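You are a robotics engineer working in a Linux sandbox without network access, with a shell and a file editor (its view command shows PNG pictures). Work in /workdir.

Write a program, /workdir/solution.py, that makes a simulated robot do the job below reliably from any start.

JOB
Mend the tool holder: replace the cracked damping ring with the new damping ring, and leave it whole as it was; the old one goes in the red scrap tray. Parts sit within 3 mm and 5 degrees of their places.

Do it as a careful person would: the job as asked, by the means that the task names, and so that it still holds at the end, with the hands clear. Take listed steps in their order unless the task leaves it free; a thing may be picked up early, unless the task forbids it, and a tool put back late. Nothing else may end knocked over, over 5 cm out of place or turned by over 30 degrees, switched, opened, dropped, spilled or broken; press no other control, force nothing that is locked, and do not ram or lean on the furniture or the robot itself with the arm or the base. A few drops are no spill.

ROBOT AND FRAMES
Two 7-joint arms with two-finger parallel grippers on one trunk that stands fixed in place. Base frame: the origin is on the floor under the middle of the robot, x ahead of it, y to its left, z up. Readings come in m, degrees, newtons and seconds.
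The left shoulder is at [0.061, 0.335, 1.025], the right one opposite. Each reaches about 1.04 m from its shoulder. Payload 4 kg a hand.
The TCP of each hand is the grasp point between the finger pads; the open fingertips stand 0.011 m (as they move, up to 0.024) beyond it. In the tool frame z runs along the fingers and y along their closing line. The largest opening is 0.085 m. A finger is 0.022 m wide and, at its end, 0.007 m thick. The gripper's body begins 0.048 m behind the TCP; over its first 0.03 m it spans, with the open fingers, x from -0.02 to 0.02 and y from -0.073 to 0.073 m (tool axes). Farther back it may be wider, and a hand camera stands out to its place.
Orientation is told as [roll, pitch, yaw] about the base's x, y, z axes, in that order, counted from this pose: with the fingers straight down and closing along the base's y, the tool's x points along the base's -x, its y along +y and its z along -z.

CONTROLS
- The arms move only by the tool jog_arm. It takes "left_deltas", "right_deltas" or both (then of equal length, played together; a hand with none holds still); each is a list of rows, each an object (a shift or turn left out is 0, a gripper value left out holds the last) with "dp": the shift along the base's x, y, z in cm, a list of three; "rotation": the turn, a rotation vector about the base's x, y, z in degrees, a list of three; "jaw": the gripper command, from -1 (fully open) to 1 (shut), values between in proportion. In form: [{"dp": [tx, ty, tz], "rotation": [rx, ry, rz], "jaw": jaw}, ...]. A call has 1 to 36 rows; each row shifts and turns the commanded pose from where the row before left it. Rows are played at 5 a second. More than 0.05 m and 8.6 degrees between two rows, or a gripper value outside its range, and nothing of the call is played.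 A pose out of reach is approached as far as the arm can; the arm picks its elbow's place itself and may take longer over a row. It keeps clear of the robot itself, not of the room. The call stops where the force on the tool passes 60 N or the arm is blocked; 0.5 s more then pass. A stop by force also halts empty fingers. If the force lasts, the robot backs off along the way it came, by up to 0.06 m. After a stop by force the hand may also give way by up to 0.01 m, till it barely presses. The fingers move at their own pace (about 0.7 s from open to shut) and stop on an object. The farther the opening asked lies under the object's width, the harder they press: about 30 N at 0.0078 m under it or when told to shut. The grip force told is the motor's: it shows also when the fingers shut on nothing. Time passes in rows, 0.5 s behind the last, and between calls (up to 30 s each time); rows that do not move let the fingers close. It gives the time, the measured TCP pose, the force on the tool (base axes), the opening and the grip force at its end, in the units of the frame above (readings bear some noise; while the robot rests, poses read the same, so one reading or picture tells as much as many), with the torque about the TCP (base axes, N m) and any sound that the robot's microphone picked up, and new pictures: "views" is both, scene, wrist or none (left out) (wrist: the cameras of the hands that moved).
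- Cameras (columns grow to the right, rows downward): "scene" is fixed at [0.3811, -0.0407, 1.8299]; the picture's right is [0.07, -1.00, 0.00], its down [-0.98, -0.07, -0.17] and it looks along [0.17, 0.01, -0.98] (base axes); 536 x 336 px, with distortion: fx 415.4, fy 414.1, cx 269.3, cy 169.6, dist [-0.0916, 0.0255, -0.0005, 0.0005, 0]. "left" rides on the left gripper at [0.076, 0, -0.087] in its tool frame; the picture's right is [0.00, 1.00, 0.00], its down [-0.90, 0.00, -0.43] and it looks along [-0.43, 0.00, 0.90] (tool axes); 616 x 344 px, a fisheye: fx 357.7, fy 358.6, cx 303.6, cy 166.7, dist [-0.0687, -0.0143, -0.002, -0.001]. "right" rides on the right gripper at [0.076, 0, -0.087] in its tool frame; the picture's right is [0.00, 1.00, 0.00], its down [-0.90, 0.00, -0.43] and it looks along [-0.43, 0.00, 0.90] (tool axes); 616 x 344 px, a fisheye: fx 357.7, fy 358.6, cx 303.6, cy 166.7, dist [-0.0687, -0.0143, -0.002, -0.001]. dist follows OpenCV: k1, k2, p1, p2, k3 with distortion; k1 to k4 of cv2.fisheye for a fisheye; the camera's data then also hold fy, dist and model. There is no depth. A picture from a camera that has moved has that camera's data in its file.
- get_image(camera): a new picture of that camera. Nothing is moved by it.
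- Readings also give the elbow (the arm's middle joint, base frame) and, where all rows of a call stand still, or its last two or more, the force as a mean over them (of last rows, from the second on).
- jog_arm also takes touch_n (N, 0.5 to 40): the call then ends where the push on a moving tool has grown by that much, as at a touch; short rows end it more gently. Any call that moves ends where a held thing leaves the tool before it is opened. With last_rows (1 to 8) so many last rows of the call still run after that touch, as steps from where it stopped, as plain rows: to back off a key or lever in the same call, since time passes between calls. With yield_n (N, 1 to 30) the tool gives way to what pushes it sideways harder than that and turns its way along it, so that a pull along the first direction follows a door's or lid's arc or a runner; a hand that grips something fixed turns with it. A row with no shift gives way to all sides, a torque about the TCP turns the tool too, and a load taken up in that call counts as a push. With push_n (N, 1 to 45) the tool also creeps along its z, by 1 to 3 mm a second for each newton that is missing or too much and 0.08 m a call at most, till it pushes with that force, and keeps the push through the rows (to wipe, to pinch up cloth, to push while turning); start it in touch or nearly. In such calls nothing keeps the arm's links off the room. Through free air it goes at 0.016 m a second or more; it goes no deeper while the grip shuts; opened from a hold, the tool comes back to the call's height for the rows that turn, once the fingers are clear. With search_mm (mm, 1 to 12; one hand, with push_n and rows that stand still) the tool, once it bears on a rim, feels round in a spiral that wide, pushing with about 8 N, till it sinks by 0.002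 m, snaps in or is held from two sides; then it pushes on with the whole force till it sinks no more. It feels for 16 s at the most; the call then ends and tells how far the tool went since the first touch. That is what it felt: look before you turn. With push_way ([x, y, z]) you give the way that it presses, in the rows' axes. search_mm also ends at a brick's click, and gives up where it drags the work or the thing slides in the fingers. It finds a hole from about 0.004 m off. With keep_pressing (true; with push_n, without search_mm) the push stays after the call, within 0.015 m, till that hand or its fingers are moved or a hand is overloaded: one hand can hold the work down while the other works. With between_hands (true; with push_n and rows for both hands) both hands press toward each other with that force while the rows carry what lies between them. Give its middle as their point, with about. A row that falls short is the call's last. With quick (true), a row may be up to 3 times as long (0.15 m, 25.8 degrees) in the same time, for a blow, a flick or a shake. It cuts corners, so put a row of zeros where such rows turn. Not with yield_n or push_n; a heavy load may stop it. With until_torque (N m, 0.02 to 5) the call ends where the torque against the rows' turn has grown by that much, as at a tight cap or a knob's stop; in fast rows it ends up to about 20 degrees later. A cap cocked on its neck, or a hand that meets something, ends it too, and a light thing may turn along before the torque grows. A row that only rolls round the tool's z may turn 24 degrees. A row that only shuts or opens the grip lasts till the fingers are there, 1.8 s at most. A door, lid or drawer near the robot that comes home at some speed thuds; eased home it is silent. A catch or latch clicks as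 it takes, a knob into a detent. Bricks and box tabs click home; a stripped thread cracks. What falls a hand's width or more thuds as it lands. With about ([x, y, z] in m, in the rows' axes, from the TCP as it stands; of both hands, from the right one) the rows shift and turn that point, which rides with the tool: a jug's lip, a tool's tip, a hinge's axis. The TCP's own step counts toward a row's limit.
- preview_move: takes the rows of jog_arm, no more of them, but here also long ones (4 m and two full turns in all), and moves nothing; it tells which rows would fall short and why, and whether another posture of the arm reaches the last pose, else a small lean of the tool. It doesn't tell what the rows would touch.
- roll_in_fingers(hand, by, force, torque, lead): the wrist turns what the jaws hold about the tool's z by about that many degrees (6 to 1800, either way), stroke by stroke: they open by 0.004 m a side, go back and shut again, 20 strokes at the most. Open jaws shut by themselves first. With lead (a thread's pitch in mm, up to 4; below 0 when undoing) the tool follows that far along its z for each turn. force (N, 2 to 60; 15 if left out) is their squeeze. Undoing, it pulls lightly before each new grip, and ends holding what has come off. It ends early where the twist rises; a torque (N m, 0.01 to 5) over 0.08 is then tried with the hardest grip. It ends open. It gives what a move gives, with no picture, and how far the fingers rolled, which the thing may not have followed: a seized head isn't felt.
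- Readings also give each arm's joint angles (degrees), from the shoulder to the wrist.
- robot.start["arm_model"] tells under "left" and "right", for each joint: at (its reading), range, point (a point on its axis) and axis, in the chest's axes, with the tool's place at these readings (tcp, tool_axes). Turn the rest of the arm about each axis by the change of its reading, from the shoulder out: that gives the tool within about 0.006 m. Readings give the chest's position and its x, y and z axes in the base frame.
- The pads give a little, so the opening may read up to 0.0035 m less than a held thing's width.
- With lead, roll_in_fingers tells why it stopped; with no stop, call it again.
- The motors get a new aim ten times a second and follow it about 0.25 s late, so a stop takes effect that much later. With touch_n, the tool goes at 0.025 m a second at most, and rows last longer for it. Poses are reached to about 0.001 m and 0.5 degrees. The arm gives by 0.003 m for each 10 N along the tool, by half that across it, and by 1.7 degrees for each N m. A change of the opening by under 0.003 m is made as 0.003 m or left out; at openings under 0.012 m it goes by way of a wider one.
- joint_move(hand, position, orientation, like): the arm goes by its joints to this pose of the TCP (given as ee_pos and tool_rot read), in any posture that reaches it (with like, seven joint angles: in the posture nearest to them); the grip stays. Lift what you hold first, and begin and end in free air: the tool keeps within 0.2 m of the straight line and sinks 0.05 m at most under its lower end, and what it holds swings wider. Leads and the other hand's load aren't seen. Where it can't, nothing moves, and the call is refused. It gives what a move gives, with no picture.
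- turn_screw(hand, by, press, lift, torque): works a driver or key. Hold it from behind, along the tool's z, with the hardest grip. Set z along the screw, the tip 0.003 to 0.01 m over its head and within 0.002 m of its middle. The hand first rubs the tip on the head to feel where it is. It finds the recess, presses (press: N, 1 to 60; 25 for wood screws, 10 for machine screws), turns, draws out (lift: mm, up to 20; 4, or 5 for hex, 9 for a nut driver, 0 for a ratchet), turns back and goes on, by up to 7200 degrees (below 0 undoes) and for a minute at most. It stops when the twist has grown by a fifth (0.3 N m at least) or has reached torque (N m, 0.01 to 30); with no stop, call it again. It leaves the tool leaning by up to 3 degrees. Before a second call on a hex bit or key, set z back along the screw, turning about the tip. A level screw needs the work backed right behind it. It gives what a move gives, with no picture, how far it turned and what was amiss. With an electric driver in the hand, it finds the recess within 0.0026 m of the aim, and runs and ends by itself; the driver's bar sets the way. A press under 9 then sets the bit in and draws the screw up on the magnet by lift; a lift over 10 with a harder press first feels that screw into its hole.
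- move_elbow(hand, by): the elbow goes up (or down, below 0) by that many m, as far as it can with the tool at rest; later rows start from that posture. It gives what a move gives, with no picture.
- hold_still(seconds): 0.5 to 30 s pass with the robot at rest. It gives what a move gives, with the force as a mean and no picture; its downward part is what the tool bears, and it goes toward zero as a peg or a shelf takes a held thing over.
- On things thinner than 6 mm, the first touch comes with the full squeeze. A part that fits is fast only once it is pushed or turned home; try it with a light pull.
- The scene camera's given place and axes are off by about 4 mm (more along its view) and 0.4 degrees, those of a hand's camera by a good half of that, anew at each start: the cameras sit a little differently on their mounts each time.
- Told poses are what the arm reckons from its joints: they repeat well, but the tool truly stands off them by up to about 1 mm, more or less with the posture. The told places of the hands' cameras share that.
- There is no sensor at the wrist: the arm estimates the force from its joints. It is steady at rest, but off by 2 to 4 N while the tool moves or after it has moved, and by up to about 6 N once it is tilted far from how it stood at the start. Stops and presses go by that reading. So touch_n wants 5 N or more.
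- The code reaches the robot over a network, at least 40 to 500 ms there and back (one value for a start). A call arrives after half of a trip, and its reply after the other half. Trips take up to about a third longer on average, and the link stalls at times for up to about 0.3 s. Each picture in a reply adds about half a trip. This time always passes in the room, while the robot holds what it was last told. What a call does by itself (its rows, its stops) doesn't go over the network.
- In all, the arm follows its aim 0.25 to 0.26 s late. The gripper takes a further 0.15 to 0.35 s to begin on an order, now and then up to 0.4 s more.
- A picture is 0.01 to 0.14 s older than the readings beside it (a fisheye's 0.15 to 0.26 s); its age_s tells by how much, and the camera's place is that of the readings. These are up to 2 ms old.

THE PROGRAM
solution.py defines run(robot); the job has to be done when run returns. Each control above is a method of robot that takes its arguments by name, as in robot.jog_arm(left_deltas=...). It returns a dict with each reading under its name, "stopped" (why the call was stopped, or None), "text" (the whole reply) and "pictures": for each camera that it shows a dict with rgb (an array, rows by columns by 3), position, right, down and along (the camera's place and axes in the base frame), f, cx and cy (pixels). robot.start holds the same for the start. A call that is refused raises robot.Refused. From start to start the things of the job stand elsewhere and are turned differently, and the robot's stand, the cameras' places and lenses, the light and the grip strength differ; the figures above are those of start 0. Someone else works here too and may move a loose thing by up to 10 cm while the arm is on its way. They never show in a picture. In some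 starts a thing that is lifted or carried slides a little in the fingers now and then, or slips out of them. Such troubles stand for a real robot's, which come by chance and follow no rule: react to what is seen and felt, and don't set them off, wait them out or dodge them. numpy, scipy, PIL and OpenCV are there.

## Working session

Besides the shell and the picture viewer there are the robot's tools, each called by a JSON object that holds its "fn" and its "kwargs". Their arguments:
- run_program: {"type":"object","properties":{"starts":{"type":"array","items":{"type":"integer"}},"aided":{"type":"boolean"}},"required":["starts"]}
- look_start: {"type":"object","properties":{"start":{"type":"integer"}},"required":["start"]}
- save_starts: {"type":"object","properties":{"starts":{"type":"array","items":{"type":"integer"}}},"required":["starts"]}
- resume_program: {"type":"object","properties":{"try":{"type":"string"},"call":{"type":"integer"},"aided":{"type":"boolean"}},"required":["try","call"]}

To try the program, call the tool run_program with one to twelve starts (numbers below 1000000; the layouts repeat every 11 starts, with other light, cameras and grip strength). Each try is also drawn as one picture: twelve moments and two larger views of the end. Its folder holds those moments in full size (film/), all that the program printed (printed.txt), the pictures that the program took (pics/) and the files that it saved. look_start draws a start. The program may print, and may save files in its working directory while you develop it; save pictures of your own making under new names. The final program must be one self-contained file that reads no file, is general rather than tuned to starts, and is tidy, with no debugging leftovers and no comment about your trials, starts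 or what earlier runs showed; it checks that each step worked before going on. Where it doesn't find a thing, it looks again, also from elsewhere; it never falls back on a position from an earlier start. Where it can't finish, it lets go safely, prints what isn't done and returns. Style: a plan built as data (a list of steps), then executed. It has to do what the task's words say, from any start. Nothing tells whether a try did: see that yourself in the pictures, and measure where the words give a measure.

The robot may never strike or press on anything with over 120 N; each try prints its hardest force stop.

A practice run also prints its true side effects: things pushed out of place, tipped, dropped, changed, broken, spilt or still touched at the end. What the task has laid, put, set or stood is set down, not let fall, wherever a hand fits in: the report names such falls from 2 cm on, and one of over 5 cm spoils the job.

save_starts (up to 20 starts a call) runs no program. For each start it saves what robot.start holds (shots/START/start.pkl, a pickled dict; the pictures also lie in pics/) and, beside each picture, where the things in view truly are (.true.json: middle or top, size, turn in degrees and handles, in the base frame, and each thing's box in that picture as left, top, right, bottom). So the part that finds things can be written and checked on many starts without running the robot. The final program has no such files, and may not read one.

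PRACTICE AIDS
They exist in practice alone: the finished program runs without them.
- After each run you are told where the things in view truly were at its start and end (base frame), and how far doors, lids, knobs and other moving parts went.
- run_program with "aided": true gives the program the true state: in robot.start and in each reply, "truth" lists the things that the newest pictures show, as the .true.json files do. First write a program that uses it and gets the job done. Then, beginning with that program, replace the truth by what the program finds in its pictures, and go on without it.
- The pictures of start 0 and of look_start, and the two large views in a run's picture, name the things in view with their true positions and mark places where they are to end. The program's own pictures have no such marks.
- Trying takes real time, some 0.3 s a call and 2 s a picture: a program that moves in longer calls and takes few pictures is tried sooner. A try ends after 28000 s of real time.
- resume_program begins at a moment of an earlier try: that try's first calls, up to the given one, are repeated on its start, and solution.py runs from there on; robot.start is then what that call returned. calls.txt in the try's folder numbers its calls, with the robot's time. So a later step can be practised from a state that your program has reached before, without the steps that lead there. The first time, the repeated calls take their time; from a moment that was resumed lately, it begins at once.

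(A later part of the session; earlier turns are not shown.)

```bash
cd /workdir && sed -n 790,1090p dev/main.py; cat dev/mk.sh dev/f1.py; ls dev
```

```text
    def choose_grasp(self, part, pose, opening):
        """Yaw, lean and flat lean of a grasp from which the part can be stood up, or else be laid on its side."""
        if self.threaded(pose) and tilt(pose.axis) < 8:
            return self.work_yaw, 0, 0
        yaws = [self.work_yaw + turn for turn in range(-180, 180, 15)]
        yaws += [bearing(pose.axis), bearing(pose.axis) + 180]
        options, grasps = [], {}
        for yaw, lean in product(yaws, range(-50, 51, 5)):
            forward, sideways, _ = tool_axes(yaw, 0).T @ pose.axis * [-1, 1, 1]
            tipped = np.degrees(np.arctan2(forward, pose.axis[2]))
            if abs(sideways) > 0.45:
                continue
            if abs(tipped) > 125:
                flat_lean, next_lean = lean, wrap(lean - tipped + 90 * np.sign(lean or 1))
            else:
                flat_lean = next_lean = lean - tipped
            if part is OLD_RING and abs(tipped) < 30:
                next_lean = 0
            goal = self.grasp(part, pose, yaw, lean, flat_lean)
            cost = 0.3 * abs(wrap(yaw - self.work_yaw)) + 500 * abs(sideways) + 60 * (lean != 0)
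            options.append((cost + (lean ** 2 + next_lean ** 2) / 12, goal))
            grasps[yaw, lean] = flat_lean
        goal = self.choose(options, opening, part)
        return goal.yaw, goal.lean, grasps[goal.yaw, goal.lean]

    def take(self, part):
        """Takes a part that has just been located, and lifts it clear."""
        hand, pose = self.hand, self.poses[part]
        opening = 2 * part.radius + 0.018
        angles = self.choose_grasp(part, pose, opening)
        goal = self.grasp(part, pose, *angles)
        hand.set_opening(opening)
        if not self.threaded(pose):
            self.travel(at_height(goal, goal.point[2] + 0.05))
            closer = self.recognise(part, hand.look())
            if closer is None or apart(closer.centre, pose.centre) > 0.008:
                raise Mishap(f"the {part.name} has moved")
            if abs(closer.axis[2]) > 0.999:
                pose = self.poses[part] = closer
                goal = self.grasp(part, pose, *angles)
        self.move_safely(at_height(goal, hand.point[2]), 0.01)
        self.failed.append(goal)
        self.doubtful.add(part)
        if hand.move_vertically(goal.point[2], 0.005, touch_n=9) and hand.point[2] > goal.point[2] + 6 * MM:
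            raise Mishap("the fingers met something")
        hand.set_opening(part.grip)
        hand.play([{}] * 4)
        if not hand.grips_something:
            raise Mishap(f"the fingers missed the {part.name}")
        self.held, self.in_hand = part, Pose(hand.axes.T @ (pose.centre - hand.point), hand.axes.T @ pose.axis)
        del self.poses[part]
        self.rise(hand.point[2] + 0.012, 0.004)
        self.failed.pop()
        self.doubtful.discard(part)
        self.rise()

    def examine_load(self):
        """Measures how the held part sits in the fingers, and returns the picture."""
        hand, part = self.hand, self.held
        picture = hand.look()
        self.check_stop("")
        if part is not OLD_RING:
            narrowed = max(0, 1 - hand.reading("gripper_width") / (2 * part.radius)) if part is not SLEEVE else 0
            squash = hand.axes @ np.diag([1 + 0.15 * narrowed, 1 - narrowed, 1]) @ hand.axes.T
            matcher = Matcher(part, [picture], squash=squash)
            expected = Pose(hand.point + hand.axes @ self.in_hand.centre, hand.axes @ self.in_hand.axis)
            score, pose = max((matcher.refine(expected, *doubt) for doubt in ((1.5 * MM, 2), (5 * MM, 10))),
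                              key=lambda match: match[0])
            if score > 0.8 * self.SURE[part]:
                self.in_hand = Pose(hand.axes.T @ (pose.centre - hand.point) * [1, 0, 1], hand.axes.T @ pose.axis)
        return picture

    def upright_lean(self):
        """The lean of the hand that stands the held part upright."""
        x, _, z = self.in_hand.axis
        lean = np.degrees(np.arctan2(x, -z))
        return lean if abs(lean) > 3 else 0

    def holding_at(self, centre, yaw, lean):
        return Reach(centre - tool_axes(yaw, lean) @ self.in_hand.centre, yaw, lean)

    def let_go(self):
        hand, part = self.hand, self.held
        self.poses[part] = Pose(hand.point + hand.axes @ self.in_hand.centre, hand.axes @ self.in_hand.axis)
        self.held = None
        hand.set_opening(2 * part.radius + 0.016)
        self.rise()

    def choose_placing(self, spots):
        """A Reach that rests the held part on one of (cost, spot): upright if it can, else on its side."""
        part, lean = self.held, self.upright_lean()
        if abs(lean) > 62:
            lean = wrap(lean - 90 * np.sign(lean))
        lean, options = np.clip(lean, -50, 50), []
        for turn in range(-180, 180, 20):
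            yaw = self.work_yaw + turn
            axes = tool_axes(yaw, lean)
            for cost, spot in spots:
                floor = self.floor(spot)
                goal = self.holding_at(np.array([*spot, floor + stand_height(part, axes @ self.in_hand.axis)]), yaw, lean)
                goal.point[2] = max(goal.point[2], floor - 0.0225 * axes[2, 2] + 0.011 * abs(axes[2, 0]))
                options.append((cost + 0.6 * abs(turn) + 60 * (turn != 0), goal))
        return self.choose(options, 2 * part.radius + 0.018, part)

    def free_spots(self):
        """(cost, spot) for roomy places on the mat, away from the bench's edge and near the holder."""
        free = (self.seen & (self.heights(self.held) < self.bench + MM)).astype(np.uint8)
        room = cv2.distanceTransform(free, cv2.DIST_L2, 5)[::5, ::5] * CELL
        spots = GRID[::5, ::5]
        forward = (self.spindle - spots) @ unit(self.spindle)
        cost = 1000 * apart(spots, self.spindle) + 4000 * np.maximum(0.065 - room, 0) + 3000 * np.maximum(forward - 0.04, 0)
        usable = (forward < 0.1) & (room > self.held.radius + 0.005) & (apart(spots, self.hand.shoulder) < 0.65)
        return sorted(zip(cost[usable], spots[usable]), key=lambda pair: pair[0])[:250]

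    def set_down(self, goal):
        self.travel(at_height(goal, goal.point[2] + 0.018))
        stop = self.hand.move_vertically(goal.point[2] - MM, 0.004, touch_n=6)
        if "left the tool" in stop:
            self.check_stop(stop)
            self.hand.move_vertically(goal.point[2] - MM, 0.004, touch_n=6)
        self.let_go()

    def put_on_mat(self):
        self.examine_load()
        for _ in range(3):
            goal = self.choose_placing(self.free_spots())
            self.travel(at_height(goal, self.clear_height()))
            picture = self.examine_load()
            if self.held is NEW_RING or NEW_RING in self.poses and self.threaded(self.poses[NEW_RING]):
                break
            self.note_new_ring(picture)
            if NEW_RING not in self.poses or apart(self.poses[NEW_RING].centre, goal.point) > 0.07:
                break
        spot = goal.point + tool_axes(goal.yaw, goal.lean) @ self.in_hand.centre
        self.set_down(self.choose_placing([(0, spot[:2])]))

    def put_in_tray(self):
        self.locate_tray()
        self.set_down(self.choose_placing([(0, self.tray.centre)]))

    def put_on_spindle(self):
        """Threads the held part onto the spindle; one held askew is first stood on the mat."""
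        hand, part = self.hand, self.held
        self.examine_load()
        for gap in (0.022, 0.008, 0.003):
            lean = self.upright_lean()
            entry = self.holding_at(self.on_spindle(NOSE + gap + part.half), self.work_yaw, lean)
            if abs(lean) > 15 or not hand.reaches(entry):
                return self.put_on_mat()
            if gap > 0.02:
                self.travel(entry)
            else:
                self.move_safely(entry, 0.005)
            if gap > 0.005:
                self.examine_load()
        if part is CAP:
            hand.set_opening(0)
        home = self.holding_at(self.on_spindle(part.seat + (2.5 if part is CAP else 0.5) * MM), self.work_yaw, lean)
        stop = hand.move_vertically(home.point[2], 0.003, touch_n=12 if part is NEW_RING else 7)
        if stop and hand.point[2] > entry.point[2] - 7 * MM and hand.grips_something:
            hand.push_down(8, search_mm=5)
            if hand.point[2] > entry.point[2] - 6 * MM:
                self.check_stop("")
                raise Mishap(f"the {part.name} doesn't go onto the spindle")
        if hand.point[2] > home.point[2] + 1.5 * MM and hand.grips_something:
            hand.move_vertically(home.point[2], 0.003, touch_n=12)
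        self.let_go()

    def push_along_spindle(self, part):
        """Pushes down a part that hangs on the spindle, with a finger on each side of it."""
        hand, pose = self.hand, self.poses[part]
        yaw = bearing(pose.axis) + 90 if tilt(pose.axis) > 5 else self.work_yaw
        yaw = self.work_yaw + (yaw - self.work_yaw + 90) % 180 - 90
        top = max(pose.centre[2] + stand_height(part, pose.axis), self.bench + NOSE)
        hand.set_opening(0.036)
        self.travel(Reach(np.array([*self.spindle, max(self.clear_height(), top + FINGER_TIP + 0.005)]), yaw, 0))
        hand.move_vertically(self.bench + part.seat + part.half + FINGER_TIP + MM, 0.004, touch_n=18)
        self.rise(top + FINGER_TIP + 0.01)

    def press_cap(self, force):
        """Presses on the cap with the fingertips, and returns the TCP's height under that force."""
        hand = self.hand
        self.travel(Reach(self.on_spindle(CAP.seat + CAP.half + FINGER_TIP + 0.014), self.work_yaw, 0))
        hand.set_opening(0.02)
        hand.move_vertically(hand.point[2] - 0.03, 0.003, touch_n=6)
        hand.push_down(force)
        hand.push_down(20)
        height = hand.point[2]
        hand.move_vertically(height + 0.015, 0.01)
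        return height

    def repeat(self, part, is_done, deliver):
        """Looks at a part and carries it on, till it is where it belongs."""
        for _ in range(TRIES):
            try:
                if not self.held:
                    pose = self.locate(part)
                    if is_done(pose):
                        return
                    hangs = self.threaded(pose) and not self.seated(part, pose)
                    if hangs and (part.tint or part is SLEEVE and tilt(pose.axis) < 8):
                        self.push_along_spindle(part)
                        continue
                    self.take(part)
                deliver()
            except Mishap as mishap:
                print(f"  {mishap}; trying again")
        raise Unfinished(f"the {part.name} isn't in its place after {TRIES} tries")

    # -- the steps of the plan

    def survey(self):
        for hand in self.hands:
            hand.stand_aside()
        self.first_scene = self.scene()
        picture = next((picture for picture in self.overviews() if self.read_bench(picture)), None)
        if picture is None:
            raise Unfinished("the holder or the tray is nowhere to be seen")
        self.note_new_ring(picture)
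        self.map_clutter(picture)
        self.hand = min(self.hands, key=lambda hand: apart(hand.shoulder, self.spindle))
        self.work_yaw = self.hand.easy_yaw(self.on_spindle(0))

    def measure_spindle(self):
        """Finds the spindle's axis, and the error of the camera's mount from views with the hand turned."""
        hand = self.hand
        guesses = np.array(list(product(*[np.arange(-0.032, 0.033, 0.004)] * 2, np.arange(-0.04, 0.041, 0.01))))
        for twist in (0, 60, -60):
            matcher = Matcher(CAP, [self.view(self.spindle, self.work_yaw + twist, 0.2)])
            score, pose = matcher.search(self.on_spindle(CAP.seat) + guesses, np.tile(UP, (len(guesses), 1)))[0]
            if score > self.SURE[CAP] and tilt(pose.axis) < 10:
                break
        else:
            raise Unfinished("the dust cap isn't on the holder")
        self.spindle, self.bench = pose.centre[:2], pose.centre[2] - CAP.seat
        views = []
        for twist in (90, -90, 0):
            picture = self.view(self.spindle, self.work_yaw + twist)
            matcher = Matcher(CAP, [picture])
            score, pose = max((matcher.refine(Pose(self.on_spindle(CAP.seat), UP), spread, 0) for spread in (4 * MM, 8 * MM)),
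                              key=lambda match: match[0])
            if score < self.SURE[CAP]:
                raise Unfinished("the dust cap can't be measured")
            self.map_clutter(picture)
            views.append((hand.axes, pose.centre))
        equations = np.vstack([np.c_[np.eye(3, 2), -axes] for axes, _ in views])
        seen = np.concatenate([centre for _, centre in views])
        self.spindle = np.linalg.lstsq(equations, seen, rcond=None)[0][:2]
        self.pressed_height = self.press_cap(20)
        self.bench = self.pressed_height - FINGER_TIP - CAP.half - CAP.seat
        solution = np.linalg.lstsq(equations, seen - np.tile(UP * (self.bench + CAP.seat), 3), rcond=None)[0]
        self.spindle, hand.camera_error = solution[:2], solution[2:]
        self.poses.update({part: Pose(self.on_spindle(part.seat), UP) for part in (OLD_RING, SLEEVE, CAP)})

    def park(self, part):
        self.repeat(part, lambda pose: tilt(pose.axis) < 8 and apart(pose.centre, self.spindle) > 0.08
                    and beyond_rim(self.tray, pose.centre) > 0, self.put_on_mat)

    def scrap(self, part):
        def lies_in_tray(pose):
            if self.threaded(pose):
                return False
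            self.locate_tray()
            return beyond_rim(self.tray, pose.centre) < -0.02 and tilt(pose.axis) < 12
        self.repeat(part, lies_in_tray, self.put_in_tray)

    def fit(self, part):
        self.repeat(part, lambda pose: self.seated(part, pose), self.put_on_spindle)

    def press_home(self, part):
        """Presses till the cap stands as low as it did before it was taken off."""
        for force in (20, 28, 35):
            if self.press_cap(force) < self.pressed_height + 0.7 * MM:
                return self.fit(part)
            self.fit(part)
        raise Unfinished(f"the {part.name} doesn't snap home")

    def clear_away(self):
        """Sets down what is held and takes the hand away from the work."""
        for step in ([self.put_on_mat] * 2 if self.held else []) + [self.withdraw] * (self.work_yaw is not None):
            try:
                if self.held or step == self.withdraw:
                    step()
            except (Mishap, self.robot.Refused) as trouble:
                print(f"  {trouble}")


def run(robot):
    job = Job(robot)
    for number, (words, step, *arguments) in enumerate(PLAN):
        try:
            getattr(job, step)(*arguments)
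        except (Unfinished, Mishap, robot.Refused) as trouble:
            print(f"Stopped: {trouble}. Not done: " + "; ".join(words for words, *_ in PLAN[number:]) + ".")
            break
    else:
        print("The holder is mended and the cracked ring is in the scrap tray.")
    job.clear_away()
cd /workdir; cat dev/main.py dev/wrap.py $1 > solution.py; python3 -m pyflakes dev/main.py 2>/dev/null; python3 -c "import ast;ast.parse(open('solution.py').read())"
_P={'dust cap':0.5,'locking sleeve':0.5,'new ring':0.3,'cracked ring':0.3};_MAXF=3
aided1.py
aided2.py
aided3.py
base.py
base2.py
calcap.py
calmat.py
cam.py
data.py
ed.py
emap.py
evalrec.py
f1.py
geo.py
lg.sh
main.py
mk.sh
mont.py
show.py
sum.sh
t1.py
t2.py
t3.py
tg.py
tsurvey.py
viewres.py
vis.py
wrap.py
x1.py
```

```bash
cd /workdir && cat dev/wrap.py; cat dev/lg.sh dev/sum.sh; sh dev/mk.sh; wc solution.py
```

```text
# ======== development only
import pickle, time, traceback
_N={'dust cap':CAP,'locking sleeve':SLEEVE,'cracked damping ring':OLD_RING,'new damping ring':NEW_RING}
_OUT=[];_LOG=[];_T={};_J=[None]
np.set_printoptions(precision=1,suppress=True,linewidth=250)
def _say(*a): _OUT.append(' '.join(map(str,a)))
_print=print
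def print(*a): _say('!!',*a); _print('%.0fs'%_Rob.clock,*a)
class _Rob:
    clock=0;n=0
    def __init__(s,r): s.r=r; s.start=r.start; s.Refused=r.Refused; s.note(r.start)
    def note(s,r):
        _Rob.clock=r.get('clock',_Rob.clock)
        for t in r.get('truth',[]):
            k=_N.get(t['name'],t['name'])
            if k in _N.values() or k=='red scrap tray':
                o=_T.get(k); j=_J[0]
                if o and (np.linalg.norm(np.array(o['centre'])-t['centre'])>0.0015 or abs(o['tilt']-t['tilt'])>2): _say('        T',t['name'],t['centre'],'yaw',t['yaw'],'tilt',t['tilt'])
                _T[k]=t
    def __getattr__(s,name):
        def f(**kw):
            r=_fault(s.r,name,kw); _Rob.n+=name!='preview_move'
            if name=='preview_move':
                if 'every row' not in r['text']: _say('    PREVIEW',r['text'][:110].replace('\n',' '))
                return r
            h=kw.get('hand') or ('left' if 'left_deltas' in kw else 'right' if 'right_deltas' in kw else None)
            if h and name!='preview_move':
                o={k:v for k,v in kw.items() if k in('touch_n','push_n','search_mm','views')}
                _say('%3d %5.1f'%(_Rob.n,r['clock']),name[:3],np.array(r[h+'_ee_pos'])*1000,np.round(r[h+'_tool_rot']),'F',np.round(r[h+'_ft_force']),'w %.1f gf %.1f'%(r[h+'_gripper_width']*1000,r[h+'_gripper_force']),o or '',(r['stopped'] or '').split(': ',1)[-1][:40],r.get('heard') or '','SHORT' if 'out of reach' in r['text'] else '')
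            s.note(r)
            if r.get('pictures'): _LOG.append(dict(n=_Rob.n,side=h,r={k:v for k,v in r.items() if k!='text'},tag='',T={getattr(k,'name',k):v for k,v in _T.items()}))
            return r
        return f
def _err(part,pose):
    t=_T.get(part)
    if pose is None: return None
    return str(pose.centre*1000)+' tilt %.0f dir %.0f'%(tilt(pose.axis),bearing(pose.axis))+(' ERR %s ttilt %s'%((pose.centre-t['centre'])*1000,t['tilt']) if t else '')
def _state(j): return dict(bench=j.bench,spindle=j.spindle,tray=tuple(j.tray),cam=j.hand.camera_error,poses={p.name:tuple(v) for p,v in j.poses.items()},in_hand=j.in_hand and tuple(j.in_hand),work_yaw=j.work_yaw)
def _patch(cls,name,before=None,after=None):
    f=getattr(cls,name)
    def g(s,*a,**k):
        if before: before(s,*a,**k)
        r=f(s,*a,**k)
        if after: after(s,r,*a,**k)
        return r
    setattr(cls,name,g)
_SC=[]
_patch(Matcher,'refine',after=lambda s,r,*a,**k:_SC.append(round(float(r[0]),2)))
def _b(j,part,pic): _SC.clear(); _LOG[-1].update(tag='rec',part=part.name,around=j.hand.point,state=_state(j))
_patch(Job,'recognise',_b,lambda j,r,part,*a,**k:_say('    REC',part.name,_SC,_err(part,r)))
def _g(j,r,part,around,reach,*a):
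    if reach>0.05: _LOG[-1].update(tag='rec',part=part.name,around=around,state=_state(j))
    else: _LOG[-1].update(tag='inspect',part=part.name,around=around,state=_state(j))
_patch(Job,'guesses',after=_g)
_patch(Matcher,'search',after=lambda m,r,*a,**k:_say('    SEARCH',m.part.name,len(m.pictures),' '.join('%.2f@%.0f,%.0f,%.0f/%.0f'%(s,*p.centre*1000,tilt(p.axis)) for s,p in r[:4])))
_patch(Job,'inspect',after=lambda j,r,part,*a:_say('    INSPECT',part.name,_err(part,r)))
def _e(j,r):
    h=j.hand; _LOG[-1].update(tag='held',part=j.held.name,state=_state(j))
    _say('    HELD',j.held.name,_SC,j.in_hand.centre*1000,'lean %.0f'%j.upright_lean(),_err(j.held,Pose(h.point+h.axes@j.in_hand.centre,h.axes@j.in_hand.axis)))
_patch(Job,'examine_load',lambda j:_SC.clear(),_e)
_patch(Job,'locate_tray',after=lambda j,r:_say('    TRAY',j.tray.centre*1000,j.tray.sides*1000,_T.get('red scrap tray',{}).get('centre')))
_patch(Job,'survey',lambda j:_J.__setitem__(0,j),lambda j,r:_say('    SURVEY',j.bench,j.spindle*1000,j.hand.side,[p.name for p in j.poses]))
_patch(Job,'measure_spindle',lambda j:_SC.clear(),lambda j,r:_say('    MEASURE',_SC,'%.4f'%j.bench,j.spindle*1000,j.hand.camera_error*1000))
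_patch(Job,'changes',after=lambda j,r,part:_say('    CHANGES',np.array(r)*1000))
for _n in ('park','scrap','fit','press_home','take','push_along_spindle'): _patch(Job,_n,lambda j,p,*a,_n=_n:_say('==',_n,p.name))
_P={};_MAXF=0;_F=dict(n=0,jaw=0)
def _fault(r,name,kw):
    j=_J[0]; key=next((k for k in kw if k.endswith('_deltas')),None)
    if name=='jog_arm':
        rows=kw[key]
        for row in rows: _F['jaw']=row.get('jaw',_F['jaw'])
        if j and j.held and len(rows)>=4 and 'dp' in rows[0] and len(kw)==1 and _F['n']<_MAXF and _F['rng'].random()<_P.get(j.held.name,0):
            _F['n']+=1; k=int(_F['rng'].integers(0,len(rows)-2)); _say('!! FAULT',j.held.name,k,len(rows))
            rows=[dict(x) for x in rows[:k+4]]; rows[k]['jaw']=1-2*(2*j.held.radius+0.007)/0.085
            r.jog_arm(**{key:rows}); out=r.jog_arm(**{key:[{'jaw':_F['jaw']}]}); _Rob.n+=1
            out['stopped']='the held thing left the tool'; return out
    return getattr(r,name)(**kw)
_run=run
def run(robot):
    _F['rng']=np.random.default_rng(int(robot.start['pictures']['scene']['rgb'][::9,::9].sum()))
    try: _run(_Rob(robot))
    finally:
        open('log.txt','w').write('\n'.join(_OUT)+'\n'); pickle.dump(_LOG,open('log2.pkl','wb'))
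# usage: lg.sh run from to  (call numbers)
awk -v a=$2 -v b=$3 '{n=$1+0; if($3=="jog"||$3=="joi"||$3=="hol")c=n} c>=a&&c<=b' /workdir/runs/$1/log.txt | sed 's/  */ /g;s/\[ /[/g;s/\. / /g;s/\.\]/]/g;s/-0 /0 /g;s/ jog//;s/the force on the tool changed by as much/TOUCH/;'"s/{'views': 'wrist'}/V/;s/'touch_n': /t/" | cut -c1-150
# brief log of a run: only non-motion lines
for r in "$@"; do for f in /workdir/runs/$r*/log.txt; do echo "#### $f"; grep -E '^(==|!!|    (REC|HELD|CHANGES|MEASURE|SURVEY))|left the|SHORT|thud' $f | sed 's/  */ /g;s/\[ /[/g' | cut -c1-150; done; done
 1172  6723 60952 solution.py
```

{"fn": "run_program", "kwargs": {"starts": [2,10,9,4], "aided": true}}

```text
start 2: the program ran to its end; ended at 371 s after 219 calls; force stops 0; side effects: none; picture: runs/024_start2/film.png
truly, at the start (base frame, m): new damping ring middle [0.545, -0.438, 0.857], turned -149.0 degrees; locking sleeve middle [0.431, -0.445, 0.936], turned -135.0 degrees; dust cap middle [0.431, -0.445, 0.964], turned -135.0 degrees; cracked damping ring middle [0.431, -0.445, 0.912], turned -135.0 degrees; scrap tray top [0.484, -0.307, 0.854], turned -135.0 degrees; face gear middle [0.279, -0.647, 0.857], turned -135.0 degrees; press ram middle [0.509, -0.82, 1.042], slid to 0.0 (shut 0.0, open 0.032); red scrap tray middle [0.484, -0.307, 0.861], turned -135.0 degrees; ball bearing started in its seat middle [0.336, -0.76, 0.872], slid to 0.0 (shut 0.0, open 0.006); motor end shield middle [0.336, -0.76, 0.86], turned -135.0 degrees; press lever middle [0.522, -0.903, 1.176], turned to -0.0 degrees (shut 0.0, open 140.0)
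truly, at the end (base frame, m): new damping ring middle [0.431, -0.446, 0.912], turned -150.0 degrees; locking sleeve middle [0.432, -0.445, 0.936], turned -139.0 degrees; dust cap middle [0.431, -0.445, 0.964], turned -135.0 degrees; cracked damping ring middle [0.481, -0.309, 0.861], turned -139.0 degrees; scrap tray top [0.484, -0.307, 0.854], turned -135.0 degrees; red scrap tray middle [0.484, -0.307, 0.861], turned -135.0 degrees; face gear middle [0.279, -0.647, 0.857], turned -135.0 degrees
truly, parts that move: press ram slides from 0 (shut) to 32 (open) mm: 0 at the start, 0 to 0 on the way, 0 at the end; ball bearing started in its seat slides from 0 (shut) to 6 (open) mm: 0 at the start, 0 to 0 on the way, 0 at the end; press lever turns from 0 (shut) to 140 (open) degrees: -0 at the start, -0 to -0 on the way, -0 at the end; fuse test key slides from 0 (shut) to 2 (open) mm: -0 at the start, -0 to -0 on the way, -0 at the end; armature tester switch turns from -9 (shut) to 9 (open) degrees: -9 at the start, -9 to -9 on the way, -9 at the end
369s The holder is mended and the cracked ring is in the scrap tray.

start 10: the program ran to its end; ended at 290 s after 208 calls; force stops 0; side effects: none; picture: runs/024_start10/film.png
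truly, at the start (base frame, m): new damping ring middle [0.485, -0.112, 0.857], turned -103.0 degrees; locking sleeve middle [0.62, 0.04, 0.936], turned -90.0 degrees; dust cap middle [0.62, 0.04, 0.964], turned -90.0 degrees; cracked damping ring middle [0.62, 0.04, 0.912], turned -90.0 degrees; scrap tray top [0.56, 0.175, 0.854], turned -90.0 degrees; red scrap tray middle [0.56, 0.175, 0.861], turned -90.0 degrees
truly, at the end (base frame, m): new damping ring middle [0.62, 0.04, 0.912], turned -105.0 degrees; locking sleeve middle [0.62, 0.04, 0.936], turned -90.0 degrees; dust cap middle [0.62, 0.04, 0.964], turned -86.0 degrees; cracked damping ring middle [0.557, 0.174, 0.861], turned -88.0 degrees; scrap tray top [0.56, 0.175, 0.854], turned -90.0 degrees; red scrap tray middle [0.56, 0.175, 0.861], turned -90.0 degrees; grease brush middle [0.495, -0.42, 0.858], turned -90.0 degrees
truly, parts that move: ball bearing started in its seat slides from 0 (shut) to 6 (open) mm: 0 at the start, 0 to 0 on the way, 0 at the end; press ram slides from 0 (shut) to 32 (open) mm: 0 at the start, 0 to 0 on the way, 0 at the end; fuse test key slides from 0 (shut) to 2 (open) mm: -0 at the start, -0 to -0 on the way, -0 at the end; crank gear in the case turns from 0 (shut) to 360 (open) degrees: -0 at the start, -0 to -0 on the way, -0 at the end
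289s The holder is mended and the cracked ring is in the scrap tray.

start 9: the program ran to its end; ended at 314 s after 218 calls; force stops 0; side effects: none; picture: runs/024_start9/film.png
truly, at the start (base frame, m): new damping ring middle [0.611, -0.006, 0.857], turned -88.0 degrees; locking sleeve middle [0.62, 0.09, 0.936], turned -90.0 degrees; dust cap middle [0.62, 0.09, 0.964], turned -90.0 degrees; cracked damping ring middle [0.62, 0.09, 0.912], turned -90.0 degrees; scrap tray top [0.56, 0.225, 0.854], turned -90.0 degrees; red scrap tray middle [0.56, 0.225, 0.861], turned -90.0 degrees; face gear middle [0.655, -0.16, 0.857], turned -90.0 degrees; scorched armature middle [0.57, -0.35, 0.871], turned -90.0 degrees; grease brush middle [0.495, -0.37, 0.858], turned -90.0 degrees; new armature middle [0.645, -0.35, 0.871], turned -90.0 degrees; ball bearing started in its seat middle [0.775, -0.2, 0.872], slid to 0.0 (shut 0.0, open 0.006); motor end shield middle [0.775, -0.2, 0.86], turned -90.0 degrees
truly, at the end (base frame, m): new damping ring middle [0.62, 0.09, 0.912], turned -43.0 degrees; locking sleeve middle [0.62, 0.09, 0.936], turned -90.0 degrees; dust cap middle [0.62, 0.09, 0.964], turned -92.0 degrees; cracked damping ring middle [0.559, 0.224, 0.861], turned -87.0 degrees; scrap tray top [0.56, 0.225, 0.854], turned -90.0 degrees; red scrap tray middle [0.56, 0.225, 0.861], turned -90.0 degrees; grease brush middle [0.495, -0.37, 0.858], turned -90.0 degrees
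truly, parts that move: ball bearing started in its seat slides from 0 (shut) to 6 (open) mm: 0 at the start, 0 to 0 on the way, 0 at the end; press ram slides from 0 (shut) to 32 (open) mm: 0 at the start, 0 to 0 on the way, 0 at the end; crank gear in the case turns from 0 (shut) to 360 (open) degrees: -0 at the start, -0 to -0 on the way, -0 at the end; hammer armature turns from 0 (shut) to 360 (open) degrees: -0 at the start, -0 to -0 on the way, -0 at the end
312s The holder is mended and the cracked ring is in the scrap tray.

start 4: the program ran to its end; ended at 341 s after 208 calls; force stops 0; side effects: none; picture: runs/024_start4/film.png
truly, at the start (base frame, m): new damping ring middle [0.492, -0.173, 0.857], turned -20.0 degrees; locking sleeve middle [0.57, -0.06, 0.936], turned -90.0 degrees; dust cap middle [0.57, -0.06, 0.964], turned -90.0 degrees; cracked damping ring middle [0.57, -0.06, 0.912], turned -90.0 degrees; scrap tray top [0.51, 0.075, 0.854], turned -90.0 degrees; red scrap tray middle [0.51, 0.075, 0.861], turned -90.0 degrees; face gear middle [0.605, -0.31, 0.857], turned -90.0 degrees
truly, at the end (base frame, m): new damping ring middle [0.57, -0.06, 0.912], turned -23.0 degrees; locking sleeve middle [0.57, -0.06, 0.936], turned -89.0 degrees; dust cap middle [0.57, -0.06, 0.964], turned -90.0 degrees; cracked damping ring middle [0.508, 0.073, 0.861], turned -93.0 degrees; scrap tray top [0.51, 0.075, 0.854], turned -90.0 degrees; red scrap tray middle [0.51, 0.075, 0.861], turned -90.0 degrees; face gear middle [0.605, -0.31, 0.857], turned -90.0 degrees
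truly, parts that move: ball bearing started in its seat slides from 0 (shut) to 6 (open) mm: 0 at the start, 0 to 0 on the way, 0 at the end; fuse test key slides from 0 (shut) to 2 (open) mm: -0 at the start, -0 to -0 on the way, -0 at the end; armature tester switch turns from -9 (shut) to 9 (open) degrees: -9 at the start, -9 to -9 on the way, -9 at the end; press ram slides from 0 (shut) to 32 (open) mm: 0 at the start, 0 to 0 on the way, 0 at the end
339s The holder is mended and the cracked ring is in the scrap tray.
```

```bash
cd /workdir && sh dev/sum.sh 024_start9 024_start2
```

```text
#### /workdir/runs/024_start9/log.txt
 SURVEY 0.8621804856067892 [621.3 82.5] left ['new ring']
 MEASURE [2.04, 1.87, 1.33, 1.33, 1.86, 0.36, 1.09, 2.03, 2.0, 2.0, 2.06, 2.06, 1.66, 1.66] 0.8507 [619.1 90.9] [-1.7 -1. 0.5]
== park dust cap
 REC dust cap [1.64, 1.62] [619.1 90.9 964.4] tilt 0 dir 0 ERR [-0.9 0.9 0.4] ttilt 0
== take dust cap
 HELD dust cap [1.65, 1.64] [0.3 -0. 14.5] lean 0 [619.4 90.7 999. ] tilt 0 dir -134 ERR [-0.6 -0.3 1. ] ttilt 0
 HELD dust cap [1.76, 1.76] [-0.2 -0. 15. ] lean 0 [686.6 200.8 998.8] tilt 1 dir 148 ERR [-1.4 -0.2 0.8] ttilt 1
 REC dust cap [2.37, 2.36] [688.3 201.3 860.7] tilt 0 dir 0 ERR [-0.7 1.3 0.7] ttilt 0
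== park locking sleeve
 REC locking sleeve [1.7, 1.65] [619.1 90.9 935.3] tilt 0 dir 0 ERR [-0.9 0.9 -0.7] ttilt 0
== take locking sleeve
 HELD locking sleeve [3.32, 3.32] [0.4 -0. 16.2] lean 0 [619.3 90.5 1007.4] tilt 1 dir -18 ERR [-1.7 0.5 0.4] ttilt 0
 HELD locking sleeve [3.23, 3.22] [0.7 -0. 15.9] lean 0 [687. 286.9 1006.7] tilt 2 dir -57 ERR [-1. -0.1 0.7] ttilt 1
 REC locking sleeve [1.17, 1.12] [687.3 288.7 868.2] tilt 0 dir 0 ERR [-0.7 0.7 0.2] ttilt 0
== scrap cracked ring
 REC cracked ring [2.04, 1.8] [619.1 90.9 911.4] tilt 0 dir 0 ERR [-0.9 0.9 -0.6] ttilt 0
== take cracked ring
 REC cracked ring [4.39, 4.37] [557.8 226.3 861.2] tilt 0 dir 0 ERR [-1.2 2.3 0.2] ttilt 0
== fit new ring
 REC new ring [4.71, 4.7] [609.8 -3.9 857.2] tilt 0 dir 0 ERR [-1.2 2.1 0.2] ttilt 0
== take new ring
 REC new ring [4.49, 4.47] [610.4 -4.1 857.2] tilt 0 dir 0 ERR [-0.6 1.9 0.2] ttilt 0
 HELD new ring [4.01, 4.01] [0.1 0. 17.6] lean 0 [610.1 -4.1 995.4] tilt 1 dir -86 ERR [-0.9 1.9 0.4] ttilt 0
 HELD new ring [3.5, 3.5] [0.5 -0. 17.5] lean 0 [619.4 90.8 997.4] tilt 0 dir -11 ERR [-1.6 0.8 0.4] ttilt 0
 HELD new ring [3.61, 3.61] [0.2 -0. 17.6] lean 0 [618.5 91. 983.4] tilt 0 dir -44 ERR [-1.5 1. 0.4] ttilt 0
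 REC new ring [2.2, 2.06] [619.1 90.9 920.9] tilt 0 dir 0 ERR [-0.9 0.9 0.9] ttilt 4
== push_along_spindle new ring
 REC new ring [2.29, 2.1] [619.1 90.9 910.7] tilt 0 dir 0 ERR [-0.9 0.9 -1.3] ttilt 0
== fit locking sleeve
 REC locking sleeve [1.06, 1.06] [687.4 288.9 868.2] tilt 0 dir 0 ERR [-0.6 0.9 0.2] ttilt 0
== take locking sleeve
 REC locking sleeve [2.01, 1.99] [687.6 288.5 868.2] tilt 0 dir 0 ERR [-0.4 0.5 0.2] ttilt 0
 HELD locking sleeve [3.19, 3.19] [-0.3 -0. 17.1] lean 0 [687.5 288.6 1006.1] tilt 1 dir -28 ERR [-1.5 0.6 1.1] ttilt 0
 HELD locking sleeve [3.32, 3.32] [-0.2 -0. 17.1] lean 0 [619.2 91.1 1008.3] tilt 1 dir -7 ERR [-0.8 0.1 0.3] ttilt 0
 HELD locking sleeve [3.36, 3.36] [-0.2 -0. 17.7] lean 0 [618.9 90.5 994.1] tilt 1 dir -25 ERR [-1.1 0.5 0.1] ttilt 0
 REC locking sleeve [1.75, 1.62] [619.1 90.9 936. ] tilt 0 dir 0 ERR [-0.9 0.9 0. ] ttilt 0
== fit dust cap
 REC dust cap [2.41, 2.4] [688.1 201.4 860.7] tilt 0 dir 0 ERR [-0.9 1.4 0.7] ttilt 0
== take dust cap
 REC dust cap [2.26, 2.26] [688.2 201.1 860.7] tilt 0 dir 0 ERR [-0.8 1.1 0.7] ttilt 0
 HELD dust cap [1.83, 1.83] [-0.4 -0. 16.9] lean 0 [687.7 200.9 997.3] tilt 1 dir 147 ERR [-1.3 0.9 0.3] ttilt 0
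 HELD dust cap [1.58, 1.58] [-0.4 -0. 16.7] lean 0 [619. 90.7 1001.3] tilt 1 dir 154 ERR [-2. -0.3 0.3] ttilt 0
 HELD dust cap [1.56, 1.46] [0.3 -0. 16.2] lean 0 [619.8 90.7 987.6] tilt 1 dir -160 ERR [-1.2 -0.3 -0.4] ttilt 0
 REC dust cap [1.67, 1.51] [619.1 90.9 965.4] tilt 0 dir 0 ERR [-0.9 0.9 0.4] ttilt 0
== press_home dust cap
== fit dust cap
 REC dust cap [1.59, 1.52] [619.1 90.9 964.6] tilt 0 dir 0 ERR [-0.9 0.9 0.6] ttilt 0
== scrap cracked ring
 REC cracked ring [4.44, 4.41] [557.6 226.2 861.2] tilt 0 dir 0 ERR [-1.4 2.2 0.2] ttilt 0
!! The holder is mended and the cracked ring is in the scrap tray.
#### /workdir/runs/024_start2/log.txt
 SURVEY 0.856322106180773 [431.3 -445. ] right ['new ring']
 MEASURE [2.05, 2.05, 1.33, 1.82, 1.03, 2.06, 1.07, 1.97, 1.29, 1.29, 1.93, 1.93, 1.79, 1.79] 0.8505 [431.6 -446.2] [2.1 -1.9 -6.5]
== park dust cap
 REC dust cap [1.69, 1.68] [431.6 -446.2 964.3] tilt 0 dir 0 ERR [0.6 -1.2 0.3] ttilt 0
== take dust cap
 HELD dust cap [1.48, 1.47] [-1.4 0. 17.4] lean 0 [430.8 -445.6 997.9] tilt 0 dir -98 ERR [-0.2 0.4 -1.1] ttilt 0
 HELD dust cap [1.41, 1.4] [-1.2 0. 17.4] lean 0 [475.5 -562.4 998.1] tilt 1 dir 97 ERR [-0.5 0.6 -0.9] ttilt 1
 REC dust cap [2.2, 2.19] [476.6 -564.3 860.5] tilt 0 dir 0 ERR [1.6 -1.3 0.5] ttilt 0
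== park locking sleeve
 REC locking sleeve [1.96, 1.88] [431.6 -446.2 934.9] tilt 0 dir 0 ERR [0.6 -1.2 -1.1] ttilt 0
== take locking sleeve
 HELD locking sleeve [2.95, 2.95] [-0.4 0. 17. ] lean 0 [431.1 -446.3 1007.9] tilt 1 dir -92 ERR [0.1 0.7 -0.1] ttilt 0
 HELD locking sleeve [2.85, 2.84] [-0.6 0. 17.2] lean 0 [387.3 -562.2 1006.5] tilt 1 dir -35 ERR [0.3 -0.2 0.5] ttilt 1
 REC locking sleeve [1.19, 1.16] [388.5 -563.8 868. ] tilt 0 dir 0 ERR [0.5 -0.8 0. ] ttilt 0
== scrap cracked ring
 REC cracked ring [2.44, 2.42] [431.6 -446.2 909.8] tilt 0 dir 0 ERR [0.6 -1.2 -2.2] ttilt 0
== take cracked ring
 REC cracked ring [4.36, 4.34] [481.5 -310.4 861. ] tilt 0 dir 0 ERR [0.5 -1.4 0. ] ttilt 0
== fit new ring
 REC new ring [4.62, 4.6] [546.1 -438.3 857. ] tilt 0 dir 0 ERR [1.1 -0.3 0. ] ttilt 0
== take new ring
 REC new ring [4.47, 4.47] [545.5 -438.3 857. ] tilt 0 dir 0 ERR [0.5 -0.3 0. ] ttilt 0
 HELD new ring [3.97, 3.97] [-1.6 0. 18. ] lean 0 [544.3 -437.9 994.7] tilt 1 dir 22 ERR [-0.7 0.1 -0.3] ttilt 0
 HELD new ring [3.91, 3.91] [-1.6 0. 17.6] lean 0 [431.5 -446.4 996.9] tilt 1 dir 11 ERR [-0.5 0.6 -0.1] ttilt 0
 HELD new ring [3.9, 3.9] [-1.8 0. 18.3] lean 0 [431.1 -446.4 982.6] tilt 2 dir 37 ERR [-0.9 0.6 -0.4] ttilt 0
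 REC new ring [3.26] [431.9 -446.3 950.2] tilt 7 dir -6 ERR [-0.1 -1.3 1.2] ttilt 7
== push_along_spindle new ring
 REC new ring [2.43, 2.49] [431.6 -446.2 909.8] tilt 0 dir 0 ERR [0.6 -1.2 -2.2] ttilt 0
== fit locking sleeve
 REC locking sleeve [1.18, 1.18] [388.5 -564. 868. ] tilt 0 dir 0 ERR [0.5 -1. 0. ] ttilt 0
== take locking sleeve
 REC locking sleeve [2.47, 2.47] [388.4 -563.8 868. ] tilt 0 dir 0 ERR [0.4 -0.8 0. ] ttilt 0
 HELD locking sleeve [2.88, 2.88] [-0.1 0. 18.1] lean 0 [388.2 -563.4 1006.2] tilt 0 dir -95 ERR [0.2 -0.4 0.2] ttilt 0
 HELD locking sleeve [2.98, 2.97] [-0. 0. 17.9] lean 0 [431.7 -446.5 1007.8] tilt 0 dir -90 ERR [0.7 0.5 0.8] ttilt 0
 HELD locking sleeve [2.95, 2.95] [-0.2 0. 18.2] lean 0 [431.5 -446.3 994.2] tilt 0 dir -42 ERR [0.5 0.7 0.2] ttilt 0
 REC locking sleeve [1.96, 1.58] [431.6 -446.2 934.9] tilt 0 dir 0 ERR [-0.4 -1.2 -1.1] ttilt 0
== fit dust cap
 REC dust cap [2.22, 2.22] [476.4 -564.3 860.5] tilt 0 dir 0 ERR [1.4 -1.3 0.5] ttilt 0
== take dust cap
 REC dust cap [2.01, 2.01] [475.6 -564. 860.5] tilt 0 dir 0 ERR [0.6 -1. 0.5] ttilt 0
 HELD dust cap [1.37, 1.37] [-0.8 0. 17.8] lean 0 [474.6 -563.7 997.1] tilt 0 dir 153 ERR [-0.4 0.3 -0.9] ttilt 0
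 HELD dust cap [1.37, 1.36] [-0.7 0. 18.1] lean 0 [431.5 -446.3 1000.7] tilt 1 dir -136 ERR [-0.5 0.7 -1.3] ttilt 0
 HELD dust cap [1.49, 1.49] [-0.2 0. 16.6] lean 0 [432.5 -446. 988. ] tilt 1 dir 29 ERR [0.5 0. 0. ] ttilt 0
 REC dust cap [1.57, 1.54] [431.6 -446.2 965.5] tilt 0 dir 0 ERR [0.6 -0.2 0.5] ttilt 0
== press_home dust cap
== fit dust cap
 REC dust cap [1.64, 1.63] [431.6 -446.2 964.5] tilt 0 dir 0 ERR [0.6 -1.2 0.5] ttilt 0
== scrap cracked ring
 REC cracked ring [4.33, 4.31] [481.7 -310.1 861. ] tilt 0 dir 0 ERR [0.7 -1.1 0. ] ttilt 0
!! The holder is mended and the cracked ring is in the scrap tray.
```

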